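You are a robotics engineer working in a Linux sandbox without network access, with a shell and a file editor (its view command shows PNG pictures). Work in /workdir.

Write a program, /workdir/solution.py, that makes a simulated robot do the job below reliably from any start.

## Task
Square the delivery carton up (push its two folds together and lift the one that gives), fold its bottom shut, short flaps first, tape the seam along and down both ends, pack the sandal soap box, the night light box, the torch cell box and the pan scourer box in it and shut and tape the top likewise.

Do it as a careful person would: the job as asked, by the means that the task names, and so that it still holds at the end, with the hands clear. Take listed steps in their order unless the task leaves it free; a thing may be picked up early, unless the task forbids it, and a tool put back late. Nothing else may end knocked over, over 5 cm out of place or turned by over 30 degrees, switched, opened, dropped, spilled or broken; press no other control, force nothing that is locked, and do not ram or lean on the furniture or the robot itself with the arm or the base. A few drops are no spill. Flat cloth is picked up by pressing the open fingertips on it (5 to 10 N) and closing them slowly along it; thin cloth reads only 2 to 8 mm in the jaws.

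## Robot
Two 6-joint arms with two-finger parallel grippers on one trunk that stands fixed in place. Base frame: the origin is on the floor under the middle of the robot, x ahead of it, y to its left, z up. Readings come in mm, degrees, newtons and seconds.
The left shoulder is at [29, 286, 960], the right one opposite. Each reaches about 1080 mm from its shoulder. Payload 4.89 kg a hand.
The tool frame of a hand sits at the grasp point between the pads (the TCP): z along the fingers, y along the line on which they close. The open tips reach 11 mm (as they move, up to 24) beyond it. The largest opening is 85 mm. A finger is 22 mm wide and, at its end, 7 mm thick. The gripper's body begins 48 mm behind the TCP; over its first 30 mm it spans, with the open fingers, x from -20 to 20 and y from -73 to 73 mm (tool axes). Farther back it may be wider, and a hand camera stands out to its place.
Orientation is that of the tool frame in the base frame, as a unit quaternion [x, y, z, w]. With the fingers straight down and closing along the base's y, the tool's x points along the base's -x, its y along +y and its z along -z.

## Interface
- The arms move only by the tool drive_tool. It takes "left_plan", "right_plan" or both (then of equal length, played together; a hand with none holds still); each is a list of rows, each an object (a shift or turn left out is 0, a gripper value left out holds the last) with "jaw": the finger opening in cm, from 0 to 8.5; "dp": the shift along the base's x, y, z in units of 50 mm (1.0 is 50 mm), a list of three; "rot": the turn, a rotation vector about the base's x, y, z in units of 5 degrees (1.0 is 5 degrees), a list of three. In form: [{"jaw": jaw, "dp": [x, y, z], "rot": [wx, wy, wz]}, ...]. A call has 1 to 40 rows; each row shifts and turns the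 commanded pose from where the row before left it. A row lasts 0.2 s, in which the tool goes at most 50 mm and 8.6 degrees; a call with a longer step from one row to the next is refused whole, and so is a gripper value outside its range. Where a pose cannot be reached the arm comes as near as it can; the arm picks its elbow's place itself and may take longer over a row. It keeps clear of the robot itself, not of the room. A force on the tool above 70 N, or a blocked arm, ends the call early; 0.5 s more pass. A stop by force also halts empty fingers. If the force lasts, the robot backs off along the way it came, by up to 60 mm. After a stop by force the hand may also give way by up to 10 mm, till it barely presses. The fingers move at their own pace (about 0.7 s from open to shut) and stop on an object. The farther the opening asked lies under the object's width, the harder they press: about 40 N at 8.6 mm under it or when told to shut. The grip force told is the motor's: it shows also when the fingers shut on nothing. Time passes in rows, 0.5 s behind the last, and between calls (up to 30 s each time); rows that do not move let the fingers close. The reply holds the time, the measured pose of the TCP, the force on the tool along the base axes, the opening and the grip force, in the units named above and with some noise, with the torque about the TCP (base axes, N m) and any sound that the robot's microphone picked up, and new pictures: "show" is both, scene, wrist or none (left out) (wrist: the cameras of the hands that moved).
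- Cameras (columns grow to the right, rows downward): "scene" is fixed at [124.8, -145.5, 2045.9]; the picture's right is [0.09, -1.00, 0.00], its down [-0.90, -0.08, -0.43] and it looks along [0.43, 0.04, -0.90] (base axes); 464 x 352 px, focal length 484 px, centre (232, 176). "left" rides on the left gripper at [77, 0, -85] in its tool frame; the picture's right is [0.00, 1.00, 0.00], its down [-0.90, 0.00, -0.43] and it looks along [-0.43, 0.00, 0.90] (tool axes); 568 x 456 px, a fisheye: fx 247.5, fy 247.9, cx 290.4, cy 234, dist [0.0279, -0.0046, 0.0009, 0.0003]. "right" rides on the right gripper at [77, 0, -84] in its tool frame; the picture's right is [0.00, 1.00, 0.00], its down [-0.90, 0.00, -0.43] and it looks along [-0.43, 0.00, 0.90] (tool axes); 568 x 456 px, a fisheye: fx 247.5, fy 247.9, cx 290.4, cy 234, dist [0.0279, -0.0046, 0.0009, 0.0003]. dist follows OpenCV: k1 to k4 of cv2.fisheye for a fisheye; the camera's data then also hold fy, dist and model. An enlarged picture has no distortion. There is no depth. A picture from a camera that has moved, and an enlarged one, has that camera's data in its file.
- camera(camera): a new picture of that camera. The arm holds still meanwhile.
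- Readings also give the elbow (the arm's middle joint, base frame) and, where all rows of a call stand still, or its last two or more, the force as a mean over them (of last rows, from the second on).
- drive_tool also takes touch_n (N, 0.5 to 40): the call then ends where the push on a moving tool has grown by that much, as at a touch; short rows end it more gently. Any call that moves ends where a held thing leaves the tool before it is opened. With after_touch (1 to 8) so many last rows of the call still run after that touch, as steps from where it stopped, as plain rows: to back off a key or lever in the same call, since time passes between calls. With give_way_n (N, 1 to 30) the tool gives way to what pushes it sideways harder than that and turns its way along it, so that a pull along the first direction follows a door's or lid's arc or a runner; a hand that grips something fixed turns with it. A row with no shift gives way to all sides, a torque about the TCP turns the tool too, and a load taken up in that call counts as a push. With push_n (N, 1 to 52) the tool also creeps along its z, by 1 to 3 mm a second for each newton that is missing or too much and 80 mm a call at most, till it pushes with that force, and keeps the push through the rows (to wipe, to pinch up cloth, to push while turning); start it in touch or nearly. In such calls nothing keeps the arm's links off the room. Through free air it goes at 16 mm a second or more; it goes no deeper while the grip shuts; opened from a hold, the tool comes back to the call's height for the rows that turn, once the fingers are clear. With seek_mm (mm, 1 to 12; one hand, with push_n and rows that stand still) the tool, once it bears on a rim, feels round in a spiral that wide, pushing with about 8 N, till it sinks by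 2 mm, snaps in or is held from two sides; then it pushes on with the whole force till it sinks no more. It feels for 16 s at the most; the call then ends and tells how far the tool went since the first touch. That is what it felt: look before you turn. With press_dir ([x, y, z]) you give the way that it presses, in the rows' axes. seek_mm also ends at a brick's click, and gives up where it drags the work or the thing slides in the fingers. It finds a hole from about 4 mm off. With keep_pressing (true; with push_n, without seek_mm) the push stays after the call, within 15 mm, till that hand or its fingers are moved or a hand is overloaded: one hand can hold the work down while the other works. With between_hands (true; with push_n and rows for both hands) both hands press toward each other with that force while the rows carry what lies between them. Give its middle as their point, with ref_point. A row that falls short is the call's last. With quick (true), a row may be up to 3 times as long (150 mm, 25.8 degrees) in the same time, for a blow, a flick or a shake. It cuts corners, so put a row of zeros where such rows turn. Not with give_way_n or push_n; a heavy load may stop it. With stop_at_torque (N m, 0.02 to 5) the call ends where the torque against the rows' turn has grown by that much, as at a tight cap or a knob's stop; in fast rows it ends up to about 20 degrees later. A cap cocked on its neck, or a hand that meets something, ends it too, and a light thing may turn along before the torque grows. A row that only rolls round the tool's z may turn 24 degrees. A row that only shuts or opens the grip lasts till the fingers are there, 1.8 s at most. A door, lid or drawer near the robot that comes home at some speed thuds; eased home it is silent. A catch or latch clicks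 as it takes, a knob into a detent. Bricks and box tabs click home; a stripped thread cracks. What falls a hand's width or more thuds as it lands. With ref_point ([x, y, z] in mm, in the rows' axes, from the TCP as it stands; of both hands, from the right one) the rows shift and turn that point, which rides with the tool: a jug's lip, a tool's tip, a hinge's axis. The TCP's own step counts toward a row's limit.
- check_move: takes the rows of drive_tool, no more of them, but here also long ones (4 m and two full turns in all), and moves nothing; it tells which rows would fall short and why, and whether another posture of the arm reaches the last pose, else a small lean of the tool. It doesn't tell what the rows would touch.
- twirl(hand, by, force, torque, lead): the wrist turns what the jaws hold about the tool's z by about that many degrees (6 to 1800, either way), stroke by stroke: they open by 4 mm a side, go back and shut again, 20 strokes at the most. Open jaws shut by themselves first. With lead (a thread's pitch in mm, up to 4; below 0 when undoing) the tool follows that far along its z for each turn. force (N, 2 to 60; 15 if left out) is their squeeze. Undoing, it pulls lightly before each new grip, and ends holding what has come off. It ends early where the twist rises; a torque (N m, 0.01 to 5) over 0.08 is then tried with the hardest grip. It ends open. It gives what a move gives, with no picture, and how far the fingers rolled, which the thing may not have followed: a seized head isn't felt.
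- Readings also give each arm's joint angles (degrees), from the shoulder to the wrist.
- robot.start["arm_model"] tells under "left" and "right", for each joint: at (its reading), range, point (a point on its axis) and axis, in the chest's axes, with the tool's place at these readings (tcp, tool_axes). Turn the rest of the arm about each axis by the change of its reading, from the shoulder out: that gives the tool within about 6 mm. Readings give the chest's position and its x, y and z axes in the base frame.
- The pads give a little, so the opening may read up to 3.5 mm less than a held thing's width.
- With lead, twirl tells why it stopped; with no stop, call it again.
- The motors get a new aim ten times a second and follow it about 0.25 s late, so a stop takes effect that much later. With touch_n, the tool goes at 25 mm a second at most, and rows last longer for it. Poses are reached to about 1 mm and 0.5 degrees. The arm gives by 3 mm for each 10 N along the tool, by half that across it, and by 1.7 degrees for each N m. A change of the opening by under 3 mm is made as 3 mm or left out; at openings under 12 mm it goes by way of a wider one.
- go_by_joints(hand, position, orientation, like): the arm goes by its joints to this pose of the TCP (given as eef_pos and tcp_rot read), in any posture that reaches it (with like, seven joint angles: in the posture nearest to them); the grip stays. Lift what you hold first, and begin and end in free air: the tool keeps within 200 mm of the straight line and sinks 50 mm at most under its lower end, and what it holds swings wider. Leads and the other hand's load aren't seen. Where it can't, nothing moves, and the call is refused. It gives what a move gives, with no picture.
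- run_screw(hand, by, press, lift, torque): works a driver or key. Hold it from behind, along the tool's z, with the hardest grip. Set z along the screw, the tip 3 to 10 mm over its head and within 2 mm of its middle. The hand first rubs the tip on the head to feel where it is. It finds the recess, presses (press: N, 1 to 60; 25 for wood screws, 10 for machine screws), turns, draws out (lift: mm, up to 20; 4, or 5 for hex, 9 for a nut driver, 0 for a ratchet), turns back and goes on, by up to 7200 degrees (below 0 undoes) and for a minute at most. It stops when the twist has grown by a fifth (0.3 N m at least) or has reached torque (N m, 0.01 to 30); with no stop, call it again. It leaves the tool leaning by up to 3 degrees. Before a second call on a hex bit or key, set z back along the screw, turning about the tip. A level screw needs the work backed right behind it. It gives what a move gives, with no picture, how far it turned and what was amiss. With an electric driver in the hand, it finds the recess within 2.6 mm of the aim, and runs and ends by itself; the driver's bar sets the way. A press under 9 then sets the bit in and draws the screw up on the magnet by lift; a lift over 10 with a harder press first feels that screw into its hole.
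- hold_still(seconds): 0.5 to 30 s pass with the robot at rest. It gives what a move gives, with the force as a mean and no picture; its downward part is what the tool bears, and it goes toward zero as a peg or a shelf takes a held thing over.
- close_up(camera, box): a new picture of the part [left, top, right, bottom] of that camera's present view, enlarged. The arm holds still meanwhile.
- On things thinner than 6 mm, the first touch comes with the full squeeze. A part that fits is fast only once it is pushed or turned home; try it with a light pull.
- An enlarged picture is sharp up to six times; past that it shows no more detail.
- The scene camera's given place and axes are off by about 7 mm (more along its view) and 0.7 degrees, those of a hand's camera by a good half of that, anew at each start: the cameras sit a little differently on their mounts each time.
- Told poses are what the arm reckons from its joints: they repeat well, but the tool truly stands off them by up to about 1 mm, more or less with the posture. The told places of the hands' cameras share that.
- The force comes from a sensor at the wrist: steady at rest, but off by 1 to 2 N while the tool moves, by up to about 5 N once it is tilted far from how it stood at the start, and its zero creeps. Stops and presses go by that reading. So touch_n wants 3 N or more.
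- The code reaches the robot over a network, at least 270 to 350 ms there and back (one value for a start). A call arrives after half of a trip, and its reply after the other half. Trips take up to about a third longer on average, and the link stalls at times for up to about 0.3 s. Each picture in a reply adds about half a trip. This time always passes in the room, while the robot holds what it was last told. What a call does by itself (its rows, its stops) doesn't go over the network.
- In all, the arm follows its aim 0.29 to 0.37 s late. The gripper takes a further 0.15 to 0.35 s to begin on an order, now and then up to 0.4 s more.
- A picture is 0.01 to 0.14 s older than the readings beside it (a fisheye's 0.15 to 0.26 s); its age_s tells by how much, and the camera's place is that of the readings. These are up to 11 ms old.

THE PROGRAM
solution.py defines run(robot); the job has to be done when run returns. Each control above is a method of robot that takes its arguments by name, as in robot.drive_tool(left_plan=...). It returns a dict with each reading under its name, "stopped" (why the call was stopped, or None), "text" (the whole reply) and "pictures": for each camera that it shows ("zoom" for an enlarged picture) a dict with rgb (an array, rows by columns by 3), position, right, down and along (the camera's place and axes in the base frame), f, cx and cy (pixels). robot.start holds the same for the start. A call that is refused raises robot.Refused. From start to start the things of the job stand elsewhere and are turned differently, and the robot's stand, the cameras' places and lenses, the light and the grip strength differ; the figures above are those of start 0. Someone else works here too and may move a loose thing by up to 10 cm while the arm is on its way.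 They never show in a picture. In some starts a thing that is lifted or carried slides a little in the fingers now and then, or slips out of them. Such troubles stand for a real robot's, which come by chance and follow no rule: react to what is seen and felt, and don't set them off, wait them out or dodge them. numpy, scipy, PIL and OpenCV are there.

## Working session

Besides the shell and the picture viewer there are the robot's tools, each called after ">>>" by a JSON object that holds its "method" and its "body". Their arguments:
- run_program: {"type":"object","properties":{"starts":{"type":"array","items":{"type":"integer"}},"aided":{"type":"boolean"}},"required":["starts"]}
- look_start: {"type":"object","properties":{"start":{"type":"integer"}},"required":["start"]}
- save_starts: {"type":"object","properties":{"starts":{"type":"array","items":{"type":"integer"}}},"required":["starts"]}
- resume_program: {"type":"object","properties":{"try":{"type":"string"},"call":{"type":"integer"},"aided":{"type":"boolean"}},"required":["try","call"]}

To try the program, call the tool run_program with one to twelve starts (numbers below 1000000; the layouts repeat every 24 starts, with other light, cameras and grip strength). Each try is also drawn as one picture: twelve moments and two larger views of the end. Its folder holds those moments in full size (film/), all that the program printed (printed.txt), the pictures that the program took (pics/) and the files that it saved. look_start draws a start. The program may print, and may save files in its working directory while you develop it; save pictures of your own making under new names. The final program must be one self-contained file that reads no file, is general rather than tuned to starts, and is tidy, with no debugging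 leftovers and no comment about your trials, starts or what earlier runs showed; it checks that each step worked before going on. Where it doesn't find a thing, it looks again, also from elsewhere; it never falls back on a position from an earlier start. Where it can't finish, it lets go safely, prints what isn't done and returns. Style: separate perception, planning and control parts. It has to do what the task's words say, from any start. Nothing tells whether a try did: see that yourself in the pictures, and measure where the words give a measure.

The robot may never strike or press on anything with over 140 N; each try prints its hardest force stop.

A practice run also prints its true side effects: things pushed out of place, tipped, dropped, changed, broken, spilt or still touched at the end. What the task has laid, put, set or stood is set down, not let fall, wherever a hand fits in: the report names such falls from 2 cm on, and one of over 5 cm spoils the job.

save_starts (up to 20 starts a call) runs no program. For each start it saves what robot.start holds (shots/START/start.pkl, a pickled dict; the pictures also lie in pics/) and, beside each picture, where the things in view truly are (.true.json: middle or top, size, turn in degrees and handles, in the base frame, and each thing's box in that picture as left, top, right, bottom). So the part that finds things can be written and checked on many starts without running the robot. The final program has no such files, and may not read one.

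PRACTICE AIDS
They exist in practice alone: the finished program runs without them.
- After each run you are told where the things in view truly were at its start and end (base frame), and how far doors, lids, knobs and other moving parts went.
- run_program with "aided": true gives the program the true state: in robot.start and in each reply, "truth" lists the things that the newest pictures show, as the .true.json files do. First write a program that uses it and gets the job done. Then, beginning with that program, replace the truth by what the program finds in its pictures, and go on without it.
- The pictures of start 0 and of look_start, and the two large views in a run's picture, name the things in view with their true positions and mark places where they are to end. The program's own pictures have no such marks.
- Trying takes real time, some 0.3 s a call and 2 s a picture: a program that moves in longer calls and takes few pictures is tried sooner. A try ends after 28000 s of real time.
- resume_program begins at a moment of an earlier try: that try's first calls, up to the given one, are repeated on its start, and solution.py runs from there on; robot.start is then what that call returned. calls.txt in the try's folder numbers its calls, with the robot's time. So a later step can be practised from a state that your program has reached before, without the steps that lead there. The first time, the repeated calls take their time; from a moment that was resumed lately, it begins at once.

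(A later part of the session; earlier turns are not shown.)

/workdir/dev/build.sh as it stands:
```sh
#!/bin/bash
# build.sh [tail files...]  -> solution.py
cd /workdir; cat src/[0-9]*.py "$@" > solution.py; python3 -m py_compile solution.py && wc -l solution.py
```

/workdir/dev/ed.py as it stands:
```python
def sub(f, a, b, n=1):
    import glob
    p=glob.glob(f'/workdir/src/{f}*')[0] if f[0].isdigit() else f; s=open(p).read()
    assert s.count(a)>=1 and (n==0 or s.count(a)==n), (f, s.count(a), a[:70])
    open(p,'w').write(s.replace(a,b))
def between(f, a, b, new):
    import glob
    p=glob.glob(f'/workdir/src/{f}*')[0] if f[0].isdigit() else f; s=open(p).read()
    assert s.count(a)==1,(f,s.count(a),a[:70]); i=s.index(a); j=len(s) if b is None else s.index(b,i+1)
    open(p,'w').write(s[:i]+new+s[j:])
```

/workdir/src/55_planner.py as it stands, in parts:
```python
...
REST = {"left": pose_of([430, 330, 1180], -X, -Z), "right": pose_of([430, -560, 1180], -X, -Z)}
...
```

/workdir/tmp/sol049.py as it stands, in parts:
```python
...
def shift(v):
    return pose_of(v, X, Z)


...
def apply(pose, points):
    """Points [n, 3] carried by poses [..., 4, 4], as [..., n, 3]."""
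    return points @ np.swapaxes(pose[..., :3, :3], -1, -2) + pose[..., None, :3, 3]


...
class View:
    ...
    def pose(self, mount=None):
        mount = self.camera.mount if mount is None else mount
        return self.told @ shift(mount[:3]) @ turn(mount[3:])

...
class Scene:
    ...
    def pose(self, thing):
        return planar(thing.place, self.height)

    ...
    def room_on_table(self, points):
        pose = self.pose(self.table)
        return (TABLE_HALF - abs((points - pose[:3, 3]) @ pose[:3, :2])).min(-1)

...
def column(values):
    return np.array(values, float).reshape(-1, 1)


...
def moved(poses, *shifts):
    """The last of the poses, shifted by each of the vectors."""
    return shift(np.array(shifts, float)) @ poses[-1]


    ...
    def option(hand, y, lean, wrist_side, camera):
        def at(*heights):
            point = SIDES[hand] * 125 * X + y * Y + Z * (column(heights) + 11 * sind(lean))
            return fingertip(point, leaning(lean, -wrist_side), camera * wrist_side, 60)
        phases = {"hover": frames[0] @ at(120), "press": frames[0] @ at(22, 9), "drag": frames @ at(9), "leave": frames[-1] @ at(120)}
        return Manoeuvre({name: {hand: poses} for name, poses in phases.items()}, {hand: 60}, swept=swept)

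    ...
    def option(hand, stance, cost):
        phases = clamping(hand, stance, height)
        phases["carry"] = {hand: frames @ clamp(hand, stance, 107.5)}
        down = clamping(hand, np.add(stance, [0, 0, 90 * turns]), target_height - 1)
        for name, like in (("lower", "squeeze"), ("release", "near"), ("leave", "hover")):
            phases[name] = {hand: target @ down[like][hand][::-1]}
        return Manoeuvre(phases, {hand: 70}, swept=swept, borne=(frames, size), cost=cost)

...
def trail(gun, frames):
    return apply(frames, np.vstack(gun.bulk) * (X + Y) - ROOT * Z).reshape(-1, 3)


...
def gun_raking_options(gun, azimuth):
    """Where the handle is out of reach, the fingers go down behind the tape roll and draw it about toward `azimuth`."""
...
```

View /workdir/tmp/m.png

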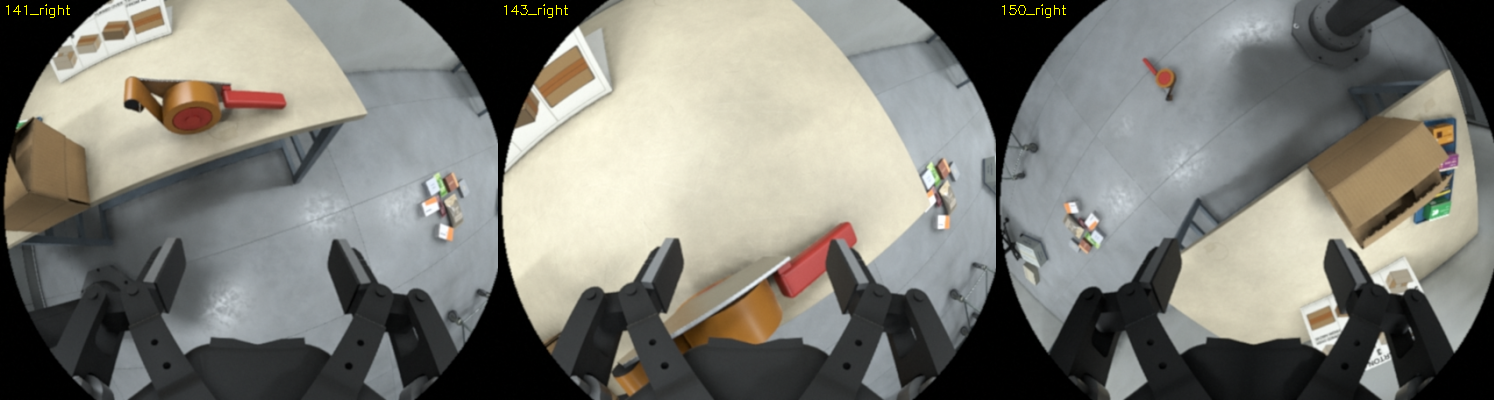

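```bash
cd /workdir && wc -l src/* && grep -n "rake\|raking\|def trail\|room_on_table" src/*
```

```text
    18 src/00_head.py
    91 src/10_geometry.py
   111 src/20_robot.py
   100 src/30_shapes.py
   302 src/40_vision.py
   239 src/45_scene.py
   440 src/50_manoeuvres.py
   220 src/55_planner.py
   158 src/60_control.py
   758 src/70_job.py
  2437 total
src/45_scene.py:86:    def room_on_table(self, points):
src/45_scene.py:122:        chart = plan_view(views, thing.parts[0][0], self.height + 15) * (self.room_on_table(MAP) > -20)
src/45_scene.py:124:            chart *= ramp(np.linalg.norm(MAP[..., :2] - self.tray.place[:2], axis=-1), 350, 140) * (self.room_on_table(MAP) > 15)
src/45_scene.py:130:        self.gun.place[:2] = densest(plan_view(views, "red", self.height + 30) * (self.room_on_table(MAP) > -20), 100)
src/50_manoeuvres.py:267:def trail(gun, frames):
src/50_manoeuvres.py:284:def gun_raking_options(gun, azimuth):
src/50_manoeuvres.py:292:        phases = {"hover": lowering[:1], "lower": lowering, "rake": drawn, "leave": moved(drawn, -30 * way, 100 * Z - 30 * way)}
src/55_planner.py:119:        footing = AMPLE + np.minimum(self.scene.room_on_table(apply(frames, np.vstack(solids))).min(-1) - 5, 0) / 2.5
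src/70_job.py:232:        on_table = scene.room_on_table(apply(scene.pose(scene.carton), FEELING_SPOTS)) > 40
src/70_job.py:490:        """Slide the fallen gun to where it can be lifted; failing that, move the carton off it or rake it nearer."""
src/70_job.py:500:        return self.rake_gun()
src/70_job.py:502:    def rake_gun(self):
src/70_job.py:507:            return gun_raking_options(gun, math.degrees(math.atan2(toward[1], toward[0])))
src/70_job.py:513:        if arms.move(plan.phases["lower"], 10, touch=8) or arms.move(plan.phases["rake"], 5, touch=15):
```

```bash
cd /workdir && sed -n 225,300p src/50_manoeuvres.py && sed -n 440,525p src/70_job.py && sed -n 80,95p src/45_scene.py
```

```text
def gun_grip(tilt, along=44):
    """The tool's pose in the gun's frame when it holds the handle, `tilt` off the handle's line."""
    return pose_of([along, 0, GUN_HEIGHT + 3], X * sind(tilt) + Z * cosd(tilt), X * cosd(tilt) - Z * sind(tilt))


TAPING_GRIP = gun_grip(45)
FETCHING_GRIPS = [gun_grip(tilt, 28) for tilt in (45, 52, 65, 80, 100)]  # clear of the plate, however the gun lies


def load_of(balls, grip):
    """Balls of a thing's frame in the frame of the tool that holds it at `grip`."""
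    return np.column_stack([apply(np.linalg.inv(grip), balls[:, :3]), balls[:, 3]])


def gun_handling_options(grips):
    return [Manoeuvre({"hover": dict(right=moved([grip], [-25, 0, 85])), "reach": dict(right=moved([grip], 40 * Z, 0 * Z)),
                       "lift": dict(right=moved([grip], 110 * Z))}, dict(right=50)) for grip in grips]


def gun_spinning_options(grip, roll, new_grips):
    """In the base frame: the left hand takes the hanging gun by its handle's end, undoes its `roll` and gives it back."""
    end, back = pose_of([-36, 0, GUN_HEIGHT], -Z, X)[None], shift(-75 * Z)
    spun = end @ turn(-roll * Z)
    options = []
    points, spins = grid((420, 540), (0, 130), (1080, 1160)), (-roll, 360 - roll)
    for point, lean, azimuth, spin, new_grip in itertools.product(points, (0, 20), (-120, -150), spins, new_grips):
        frame = pose_of(point, leaning(lean, -Y), heading(azimuth) + Z * sind(lean))
        phases = {"hover": dict(left=end @ back, right=grip[None]), "reach": dict(left=end),
                  "stand back": dict(right=np.array([grip, new_grip]) @ back),
                  "spin": dict(left=end @ np.array([turn(angle * Z) for angle in np.linspace(0, spin, 5)])),
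                  "take": dict(right=new_grip[None]), "leave": dict(left=spun @ back)}
        options.append(Manoeuvre({name: {hand: frame @ poses for hand, poses in phase.items()} for name, phase in phases.items()},
                                 dict(left=50, right=50), swept=apply(frame, grid((80, 160, 250), (-90, 0, 90), (-60, 30, 120)))))
    return options


def keeps_off(gun, poses, balls):
    """Whether balls of the tool's frame keep clear of the gun, as it lies, at all these poses."""
    apart = np.linalg.norm(apply(poses, balls[:, :3])[..., None, :] - gun.balls[:, :3], axis=-1)
    return (apart > balls[:, 3:] + gun.balls[:, 3]).all()


def trail(gun, frames):
    return apply(frames, np.vstack(gun.bulk) * (X + Y) - ROOT * Z).reshape(-1, 3)


def gun_sliding_options(gun, target):
    """The gun is slid over the table to `target`. Where room is short it is taken steeply, from ahead or by its handle's end."""
    frames, options = np.array([blend(np.eye(4), target, t) for t in np.linspace(0, 1, 9)]), []
    for along, tilt, cost in ((28, 45, 0), (28, 80, 0), (28, 105, 18), (-30, 45, 25), (-30, 80, 25), (-35, 28, 28)):
        grip = gun_grip(tilt, along) @ turn(180 * (tilt > 90) * Z)
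        taking, = gun_handling_options([grip])
        phases = {"hover": taking.phases["hover"], "reach": taking.phases["reach"], "slide": dict(right=frames @ grip),
                  "leave": dict(right=target @ taking.phases["hover"]["right"])}
        if keeps_off(gun, grip, PALM):
            options.append(taking._replace(phases=phases, swept=trail(gun, frames[2:]), cost=cost))
    return options


def gun_raking_options(gun, azimuth):
    """Where the handle is out of reach, the fingers go down behind the tape roll and draw it about toward `azimuth`."""
    options, over_hub = [], gun.balls[np.argmax(gun.balls[:, 3]), :3] * [1, 1, 1.25]
    for veer, behind, jaw, lean, twist in itertools.product((0, 25, -25, 50, -50), (65, 85, 105), (85, 50), (30, 45), (12, -12)):
        way = heading(azimuth + veer)
        points = over_hub - behind * way + Z * column([90, 45, 0])
        lowering = fingertip(points, leaning(lean, -way), -way, jaw) @ turn(twist * Z)
        drawn = moved(lowering, (behind + 80) * way)
        phases = {"hover": lowering[:1], "lower": lowering, "rake": drawn, "leave": moved(drawn, -30 * way, 100 * Z - 30 * way)}
        if keeps_off(gun, lowering, hand_balls(jaw)):
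            options.append(Manoeuvre({name: dict(right=poses) for name, poses in phases.items()}, dict(right=jaw),
                                     swept=trail(gun, shift(way * column([45, 90, 135]))), cost=abs(veer) / 10))
    return options


def roller_track(rim):
    """The roller's way up one end wall, along the seam and down the other, in legs.

    def see_gun(self):
        """See how the gun sits in the fingers now. Returns its grip, or None."""
        self.check_hold("right")
        grip = gun_in_hand(self.look(["right"]), self.arms.measured("right"), self.held["right"].grip)
        if grip is not None:
            self.take("right", self.scene.gun, grip)
        return grip

    def check_gun(self):
        if self.see_gun() is None:
            raise Failed("the tape gun sits askew in the fingers")
        return self.held["right"].grip

    def put_gun(self):
        """Lay the gun down where it was taken from."""
        arms, gun, place = self.arms, self.scene.gun, self.reserved["rest"]
        frame = planar(place, self.scene.height)
        self.travel(dict(right=shift(110 * Z) @ frame @ self.held["right"].grip))
        self.see_gun()
        down = frame @ self.held["right"].grip
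        arms.move(dict(right=moved(down[None], 110 * Z, 25 * Z)), 20, settle=2)
        arms.move(dict(right=moved(down[None], -4 * Z)), 2.5, touch=4)
        gun.place, gun.views = np.array(place), []
        del self.reserved["rest"]
        self.release("right", 50)
        arms.nudge(20, right=90 * Z - 25 * heading(place[2]))

    def fetch_gun(self):
        """Bring a gun that has fallen back to where it lay, the right way up."""
        scene, gun = self.scene, self.scene.gun
        if "rest" not in self.reserved:
            return
        rest = self.reserved["rest"]
        if rows_between(np.eye(4), scene.way_to(gun, rest), 30) < 1 and not gun.roll:
            del self.reserved["rest"]
            return
        fit_for_rest = [grip for grip in FETCHING_GRIPS if self.room_at_gun([grip], rest) > 0] or [TAPING_GRIP]
        for tries in range(5):
            grips = [grip for grip in FETCHING_GRIPS if keeps_off(gun, grip, PALM)] if gun.roll else fit_for_rest
            if self.room_at_gun(grips, gun.place) >= 3:
                break
            self.get_at_gun(grips, may_move_carton=tries == 0)
        plan = self.grip_gun(lambda: gun_handling_options(grips))
        self.arms.move(plan.phases["lift"], 8, settle=2)
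        if gun.roll:
            self.spin_gun(fit_for_rest)
        self.put_gun()

    def get_at_gun(self, grips, may_move_carton):
        """Slide the fallen gun to where it can be lifted; failing that, move the carton off it or rake it nearer."""
        carton, gun = self.scene.carton, self.scene.gun
        with contextlib.suppress(NoPlace):
            return self.free_gun(grips, 15)
        apart = (carton.place - self.scene.pose(gun)[:3] @ [100, 0, 0, 1]) * (X + Y)
        if may_move_carton and np.linalg.norm(apart) < 280:
            with contextlib.suppress(NoPlace):
                self.carry(0, self.middle, carton.solids(), [[]], aside=380 * unit(apart) - apart)
                self.inspect(carton)
                return self.inspect(gun)
        return self.rake_gun()

    def rake_gun(self):
        arms, scene, gun = self.arms, self.scene, self.scene.gun

        def options():
            toward = np.linalg.inv(scene.pose(gun)) @ REST["right"][:, 3]
            return gun_raking_options(gun, math.degrees(math.atan2(toward[1], toward[0])))

        if self.space(gun).room_for([options()], scene.pose(gun)) < 0:
            raise NoPlace("the tape gun is out of reach")
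        plan = self.approach(gun, options)
        self.fallen = gun
        if arms.move(plan.phases["lower"], 10, touch=8) or arms.move(plan.phases["rake"], 5, touch=15):
            raise Failed("the fingers met something by the tape gun")
        arms.move(plan.phases["leave"], 15)
        self.seek_fallen()

    def spin_gun(self, new_grips):
        arms, gun = self.arms, self.scene.gun
        grip = GUN_AXES[0] @ np.linalg.inv(GUN_AXES[gun.roll]) @ self.held["right"].grip
        plan, margin = self.space(gun).best(gun_spinning_options(grip, gun.roll, new_grips), np.eye(4), arms.aim)
        if margin < -6:
            raise Failed("there is no room to turn the tape gun over")
        self.travel({hand: poses[0] for hand, poses in plan.phases["hover"].items()}, plan.jaws)
        frame = arms.aim["right"] @ np.linalg.inv(grip)
        return planar(thing.place, self.height)

    def way_to(self, thing, place):
        """A place as a pose in a thing's frame."""
        return np.linalg.inv(self.pose(thing)) @ planar(place, self.height)

    def room_on_table(self, points):
        pose = self.pose(self.table)
        return (TABLE_HALF - abs((points - pose[:3, 3]) @ pose[:3, :2])).min(-1)

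    def _fit(self, thing, views, place, form, calibrate=False):
        parts = [(material, placed(shape, self.height)) for material, shape in thing.parts]
        return fit(views, parts, np.r_[place, form], np.r_[25, 25, 12, thing.play], calibrate=calibrate)

    def _search(self, thing, views, form, centre, reach, yaws, calibrate=False):
        """The best fit that begins from a search; each quarter of the yaws gets its own."""
```

```bash
cd /workdir && python3 - <<'EOF'
exec(open('/workdir/dev/ed.py').read())
sub('50','''    for veer, behind, jaw, lean, twist in itertools.product((0, 25, -25, 50, -50), (65, 85, 105), (85, 50), (30, 45), (12, -12)):
''','''    veers, stands = (0, 25, -25, 50, -50), itertools.product((65, 85, 105), (85, 50), (30, 45), (12, -12))
    for veer, (behind, jaw, lean, twist), far in itertools.product(veers, stands, (135, 70)):
''')
sub('50','moved(lowering, (behind + 80) * way)','moved(lowering, (behind - 55 + far) * way)')
sub('50','''swept=trail(gun, shift(way * column([45, 90, 135]))), cost=abs(veer) / 10))''','''swept=trail(gun, shift(way * column(np.linspace(45, far, 3)))), cost=abs(veer) / 10 + 4 * (far < 100)))''')
sub('70','''            toward = np.linalg.inv(scene.pose(gun)) @ REST["right"][:, 3]
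            return gun_raking_options(gun, math.degrees(math.atan2(toward[1], toward[0])))
''','''            frame = scene.pose(gun)
            toward = np.linalg.inv(frame) @ REST["right"][:, 3]
            return [option for option in gun_raking_options(gun, math.degrees(math.atan2(toward[1], toward[0])))
                    if scene.room_on_table(apply(frame, option.swept)).min() > 30]
''')
EOF
cat dev/mk.sh; cat dev/dryall.sh; dev/mk.sh; (time dev/dryall.sh) 2>&1 | tail -40
```

```text
#!/bin/bash
# mk.sh [-r TRY STEP] [-s STOP_AFTER] [extra tails]
cd /workdir; : > tmp/cfg.py
while [ $# -gt 0 ]; do case $1 in
 -r) python3 - "$2" "$3" >> tmp/cfg.py <<'PY'
import json,sys
S=json.load(open(f'/workdir/runs/{sys.argv[1]}/state.json'))[sys.argv[2]]; S['step']=int(sys.argv[2]); print('RESUME =',repr(S)); sys.stderr.write(f"resume call {S['call']}\n")
PY
 shift 3;;
 -s) echo "STOP_AFTER = $2" >> tmp/cfg.py; shift 2;;
 *) cat $1 >> tmp/cfg.py; shift;;
esac; done
dev/build.sh dev/tail.py tmp/cfg.py
#!/bin/bash
cd /workdir; export OMP_NUM_THREADS=1
L="${@:-$(seq 0 23)}"; echo $L | tr ' ' '\n' | xargs -P2 -I{} python3 dev/dry.py {} -q 2>&1 | sort -n
2547 solution.py
0 ok t770 calls199 pics76 cpu22 squa[713,-224,-41] stan[588,-174,-50] lay [588,-174,-60] set [613,-174,-50] {}
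1 ok t799 calls204 pics76 cpu15 squa[514,-164,-90] stan[514,-189,-40] lay [539,-214,-70] set [539,-214,-50] {}
2 ok t798 calls201 pics76 cpu16 squa[492,-1,-80] stan[517,-76,-40] lay [492,-26,-40] set [517,-26,-30] {}
3 ok t889 calls241 pics90 cpu44 GUN[40,-80,30] squa[380,-195,-80] stan[380,-195,-80] tape~[405,-120,-20] lay [380,-120,-60] set [380,-120,-60] tape~[405,-95,-20] {}
4 ok t798 calls202 pics76 cpu24 squa[743,-186,-57] stan[618,-161,-50] lay [618,-211,-70] set [693,-186,-40] {}
5 ok t811 calls210 pics80 cpu25 squa[626,-128,-30] stan[601,-253,-50] lay [576,-203,-90] set [626,-178,-40] {}
6 ok t788 calls200 pics76 cpu15 squa[559,-249,-79] stan[559,-249,-50] lay [534,-249,-80] set [534,-249,-50] {}
7 ok t784 calls202 pics76 cpu18 squa[471,-170,-69] stan[471,-195,-40] lay [421,-170,-70] set [471,-195,-40] {}
8 ok t788 calls201 pics76 cpu15 squa[614,-123,-72] stan[589,-173,-50] lay [589,-173,-70] set [589,-173,-50] {}
9 ok t783 calls201 pics76 cpu27 squa[767,-183,-53] stan[592,-158,-50] lay [667,-183,-80] set [692,-183,-40] {}
10 ok t886 calls231 pics86 cpu55 GUN[20,-80,30] squa[386,-273,-90] stan~[411,-273,-70] stan[486,-348,-60] lay [436,-298,-80] set [461,-198,-40] {}
11 ok t912 calls234 pics88 cpu78 squa[754,-163,-90] stan[729,-188,-90] tape~[729,-163,-40] lay ~[679,-163,-70] lay [654,-188,-80] set [704,-188,-40] {}
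12 ok t933 calls245 pics92 cpu79 squa[795,-154,-90] stan[745,-154,-90] tape~[720,-104,-40] lay ~[695,-104,-80] lay [670,-129,-90] set [720,-104,-40] pack~[695,-79,-90] tape~[745,-154,-40] {}
13 ok t903 calls241 pics92 cpu81 squa[329,-214,-80] stan~[329,-164,-50] stan[354,-164,-40] tape~[454,-239,-40] lay ~[404,-239,-70] lay [429,-264,-90] set [479,-264,-50] {}
14 ok t800 calls202 pics76 cpu15 squa[625,-211,-65] stan[600,-236,-50] lay [575,-236,-70] set [600,-236,-50] {}
15 ok t822 calls213 pics78 cpu23 GUN[40,-80,15] squa[427,-229,-93] stan[402,-129,-20] lay [427,-179,-80] set [502,-229,-50] {}
16 ok t969 calls263 pics98 cpu145 squa[797,-258,-60] GUN[40,-40,-30] stan[747,-208,-80] tape~[747,-233,-40] lay ~[747,-233,-80] lay [747,-258,-70] set ~[722,-283,-70] set [747,-233,-60] tape~[747,-258,-40] {} tape the :squeeze=5
17 ok t875 calls226 pics82 cpu54 GUN[20,-20,30] squa[410,-221,-97] stan~[410,-221,-80] stan[485,-371,-60] lay [435,-271,-90] set [510,-271,-50] {}
18 ok t796 calls201 pics76 cpu25 squa[720,-167,-54] stan[620,-142,-50] lay [620,-167,-70] set [695,-167,-40] {'links': (4, 'tape the ')}
19 ok t892 calls234 pics88 cpu124 squa[786,-171,-64] stan[736,-221,-80] tape~[711,-221,-30] lay ~[736,-246,-80] lay [711,-246,-70] set [761,-196,-60] tape~[736,-221,-30] {}
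20 ok t896 calls235 pics86 cpu58 GUN[0,0,15] squa[453,-257,-101] stan[453,-257,-100] tape~[503,-257,-50] lay ~[503,-207,-70] lay [453,-232,-80] set [503,-257,-50] {}
21 ok t859 calls223 pics82 cpu29 GUN[0,-40,15] squa[606,-220,-100] stan[581,-270,-50] lay [581,-220,-80] set [581,-245,-50] {}
22 ok t929 calls251 pics96 cpu84 squa[811,-180,-70] stan[711,-180,-80] tape~[736,-130,-40] lay ~[686,-105,-80] lay [686,-155,-80] set [736,-105,-40] pack~[711,-80,-80] tape~[736,-130,-40] {}
23 ok t824 calls212 pics80 cpu26 squa[580,-166,-112] stan[580,-166,-100] tape~[580,-166,-50] lay [555,-191,-70] set [555,-191,-50] {}

real	9m33.219s
user	18m0.065s
sys	0m14.492s
```

```bash
cd /workdir && cat dev/tail.py && cat dev/build.sh
```

```text
# ---------------- DEV TAIL ----------------
import json, time, traceback, pickle
np.set_printoptions(precision=1, suppress=True, linewidth=220)
RESUME = None
STOP_AFTER = None
_print = print
_log = None
def log(*a):
    global _log
    if _log is None: _log = open('log.txt', 'w')
    _log.write(' '.join(str(x) for x in a) + '\n'); _log.flush()
def print(*a):
    log('PRINT', *a); _print(*[str(x)[:160] for x in a])
class Proxy:
    def __init__(s, r):
        s.r, s.start, s.Refused, s.n, s.t, s.truth = r, r.start, r.Refused, (RESUME or {}).get('call', 0), 0, {}
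    def __getattr__(s, name):
        def call(**kw):
            st = [f.name for f in traceback.extract_stack()[:-1]]
            where = [f for f in traceback.extract_stack()[:-1] if f.name not in ('move', '_drive', 'nudge', 'glide', 'picture', 'look', '<listcomp>', 'set_jaws', 'wait', 'roll', 'press_down')][-1]
            try: rep = getattr(s.r, name)(**kw)
            except s.Refused as e:
                log('  REFUSED', name, e); raise
            s.n += 1
            for t in rep.get('truth') or []: s.truth[t['name']] = t
            if name in ('camera', 'close_up'):
                log(f'  {s.n} cam {kw["camera"]}'); return rep
            s.t = rep['time_s']
            hands = [h for h in HANDS if f'{h}_plan' in kw] or HANDS
            n = len(kw.get('left_plan') or kw.get('right_plan') or [])
            heard = re.findall(r'heard:.*', rep['text']) + re.findall(r'.*leant.*', rep['text'])
            log(f'  {s.n} t{s.t:.0f} {where.name}:{where.lineno} r{n}', *[f"{h[0].upper()}{np.array(rep[h + '_eef_pos'])} F{np.array(rep[h + '_ft_force'])} w{rep[h + '_width']:.0f}/{rep[h + '_finger_force']:.0f}" for h in hands], *heard, (rep['stopped'] or '')[:70], *re.findall(r'out of reach.*', rep['text']))
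            if heard or rep['stopped']: open('texts.txt', 'a').write(f'--- {s.n} {[k for k in rep if not k.startswith(HANDS)]}\n{rep["text"]}\n')
            return rep
        return call
TN = {'carton': 'delivery carton', 'tape gun': 'red tape gun', 'tray': 'picking tray', 'leaflet': 'carton leaflet'}
def _truth(name):
    t = ROBOT.truth.get(TN.get(name, name))
    if t is None: return ''
    return 'TRUE %s' % np.array([*(t['handles'][0] if name == 'tape gun' else t.get('centre', t.get('top'))), t['yaw']])
def _wrap(cls, name, after):
    old = getattr(cls, name)
    def new(self, *a, **k):
        r = old(self, *a, **k); after(self, r, *a); return r
    setattr(cls, name, new)
_wrap(Scene, '_locate', lambda s, r, th, v: log(f'    locate {th.name} {r[0].values} share {r[0].share:.2f} moved {r[1]:.1f} spread {r[0].spread}', _truth(th.name)))
_wrap(Scene, 'confirm', lambda s, r, th, v: log(f'    confirm {r} {th.place} {th.form}'))
_wrap(Scene, 'discover', lambda s, r, th, *a: log(f'    discover {th.name} {r} {th.place}', _truth(th.name)))
_wrap(Scene, 'correct_height', lambda s, r, *a: log(f'    height {s.height:.1f}', *[f'\n      {t.name} {t.place} {_truth(t.name)}' for t in s.things()]))
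_wrap(Worker, 'find_place', lambda s, r, th, *a: log(f'    place for {th.name} {r}'))
_wrap(Roller, '_drive', lambda s, r, leg, *a: log(f'      roller at {leg[0][-1]} lean {leg[2][-1, 0]:.0f} want {leg[3][-1, 0]} felt {r[0]:.1f} offset {s.offset}'))
_gih = gun_in_hand
def gun_in_hand(views, tool, grip):
    g = _gih(views, tool, grip)
    log('    in hand gun', None if g is None else difference(grip, g))
    t = ROBOT.truth.get('red tape gun')
    if t and g is not None: log('      handle seen', (tool @ np.linalg.inv(g) @ [0, 0, GUN_HEIGHT, 1])[:3], 'true', t['handles'][0])
    return g
_wrap(Scene, 'rediscover', lambda s, r, th, *a: log(f'    rediscover {th.name} {r} {th.place}', th.roll, getattr(th, 'goods', ''), _truth(th.name)))
_wrap(Scene, 'glance', lambda s, r, things, *a: r and log('    GLANCE', *[f'{t.name} {t.place} {_truth(t.name)}' for t in things]))
def _kind(c):
    sh = c.parts[0][1]
    return 'tube' if sh is tube_shape else 'standing' if callable(sh) else 'flat' if len(sh) == 8 else 'lying'
def _state(job):
    sc = job.scene; L = lambda v: None if v is None else np.asarray(v).tolist()
    return dict(order=2, call=ROBOT.n, height=sc.height, table=L(sc.table.place), kind=_kind(sc.carton),
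                things=[[L(t.place), L(t.form), L(t.play)] for t in (sc.carton, sc.gun, sc.tray, sc.leaflet, *sc.boxes)],
                cams={k: [L(c.mount), L(c.table_hue)] for k, c in job.cameras.items()}, jaw=job.arms.jaw, aim={h: L(a) for h, a in job.arms.aim.items()},
                reserved={k: L(v) for k, v in job.reserved.items()}, home=L(job.gun_home),
                attrs={k: v for k, v in vars(job).items() if isinstance(v, (int, float, str, bool))})
def _table(t):
    if len(t) == 3: return np.array(t)
    P, half = map(np.array, t)
    if half[0] > half[1]: P, half = P @ turn(-90 * Z), half[::-1]
    return place_of(P @ shift((min(half[0], 700 - half[0]) - 350) * X))
def _restore(job, S):
    sc = job.scene; sc.height = S['height']; sc.table.place = _table(S['table']); vars(job).update(S['attrs'])
    sc.carton.parts = [('card', {'tube': tube_shape, 'standing': functools.partial(standing_shape, job.rim), 'flat': tube_shape(FLAT), 'lying': lying_shape(1)}[S['kind']])]
    if 'order' not in S: S['things'][5:7] = S['things'][6:4:-1]
    for t, (p, f, pl) in zip((sc.carton, sc.gun, sc.tray, sc.leaflet, *sc.boxes), S['things']):
        t.place, t.form, t.play = None if p is None else np.array(p), np.array(f), np.array(pl)
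    for k, (m, h) in S['cams'].items(): job.cameras[k].mount, job.cameras[k].table_hue = np.array(m), np.array(h)
    job.gun_home = None if S.get('home') is None else np.array(S['home'])
    job.arms.jaw.update(S['jaw']); job.reserved = {k: np.array(v) for k, v in S['reserved'].items()}
class Done(Exception): pass
_steps = Job.steps
def _dev_steps(job):
    states, out = {}, []
    if RESUME: _restore(job, RESUME)
    def wrapped(k, name, step):
        def go():
            states.setdefault(k, _state(job)); json.dump(states, open('state.json', 'w'))
            if STOP_AFTER is not None and k > STOP_AFTER: raise Done
            log(f'== {k} {name} (call {ROBOT.n}, t {ROBOT.t:.0f})')
            step()
        return go
    return [(n, wrapped(k, n, s)) for k, (n, s) in enumerate(_steps(job))][RESUME['step'] if RESUME else 0:]
Job.steps = _dev_steps
_run = run
def run(robot):
    global ROBOT
    ROBOT = Proxy(robot)
    try: _run(ROBOT)
    except Done: log('STOPPED')
    except Exception: log(traceback.format_exc()); _print('CRASH', traceback.format_exc()[-300:])
#!/bin/bash
# build.sh [tail files...]  -> solution.py
cd /workdir; cat src/[0-9]*.py "$@" > solution.py; python3 -m py_compile solution.py && wc -l solution.py
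```

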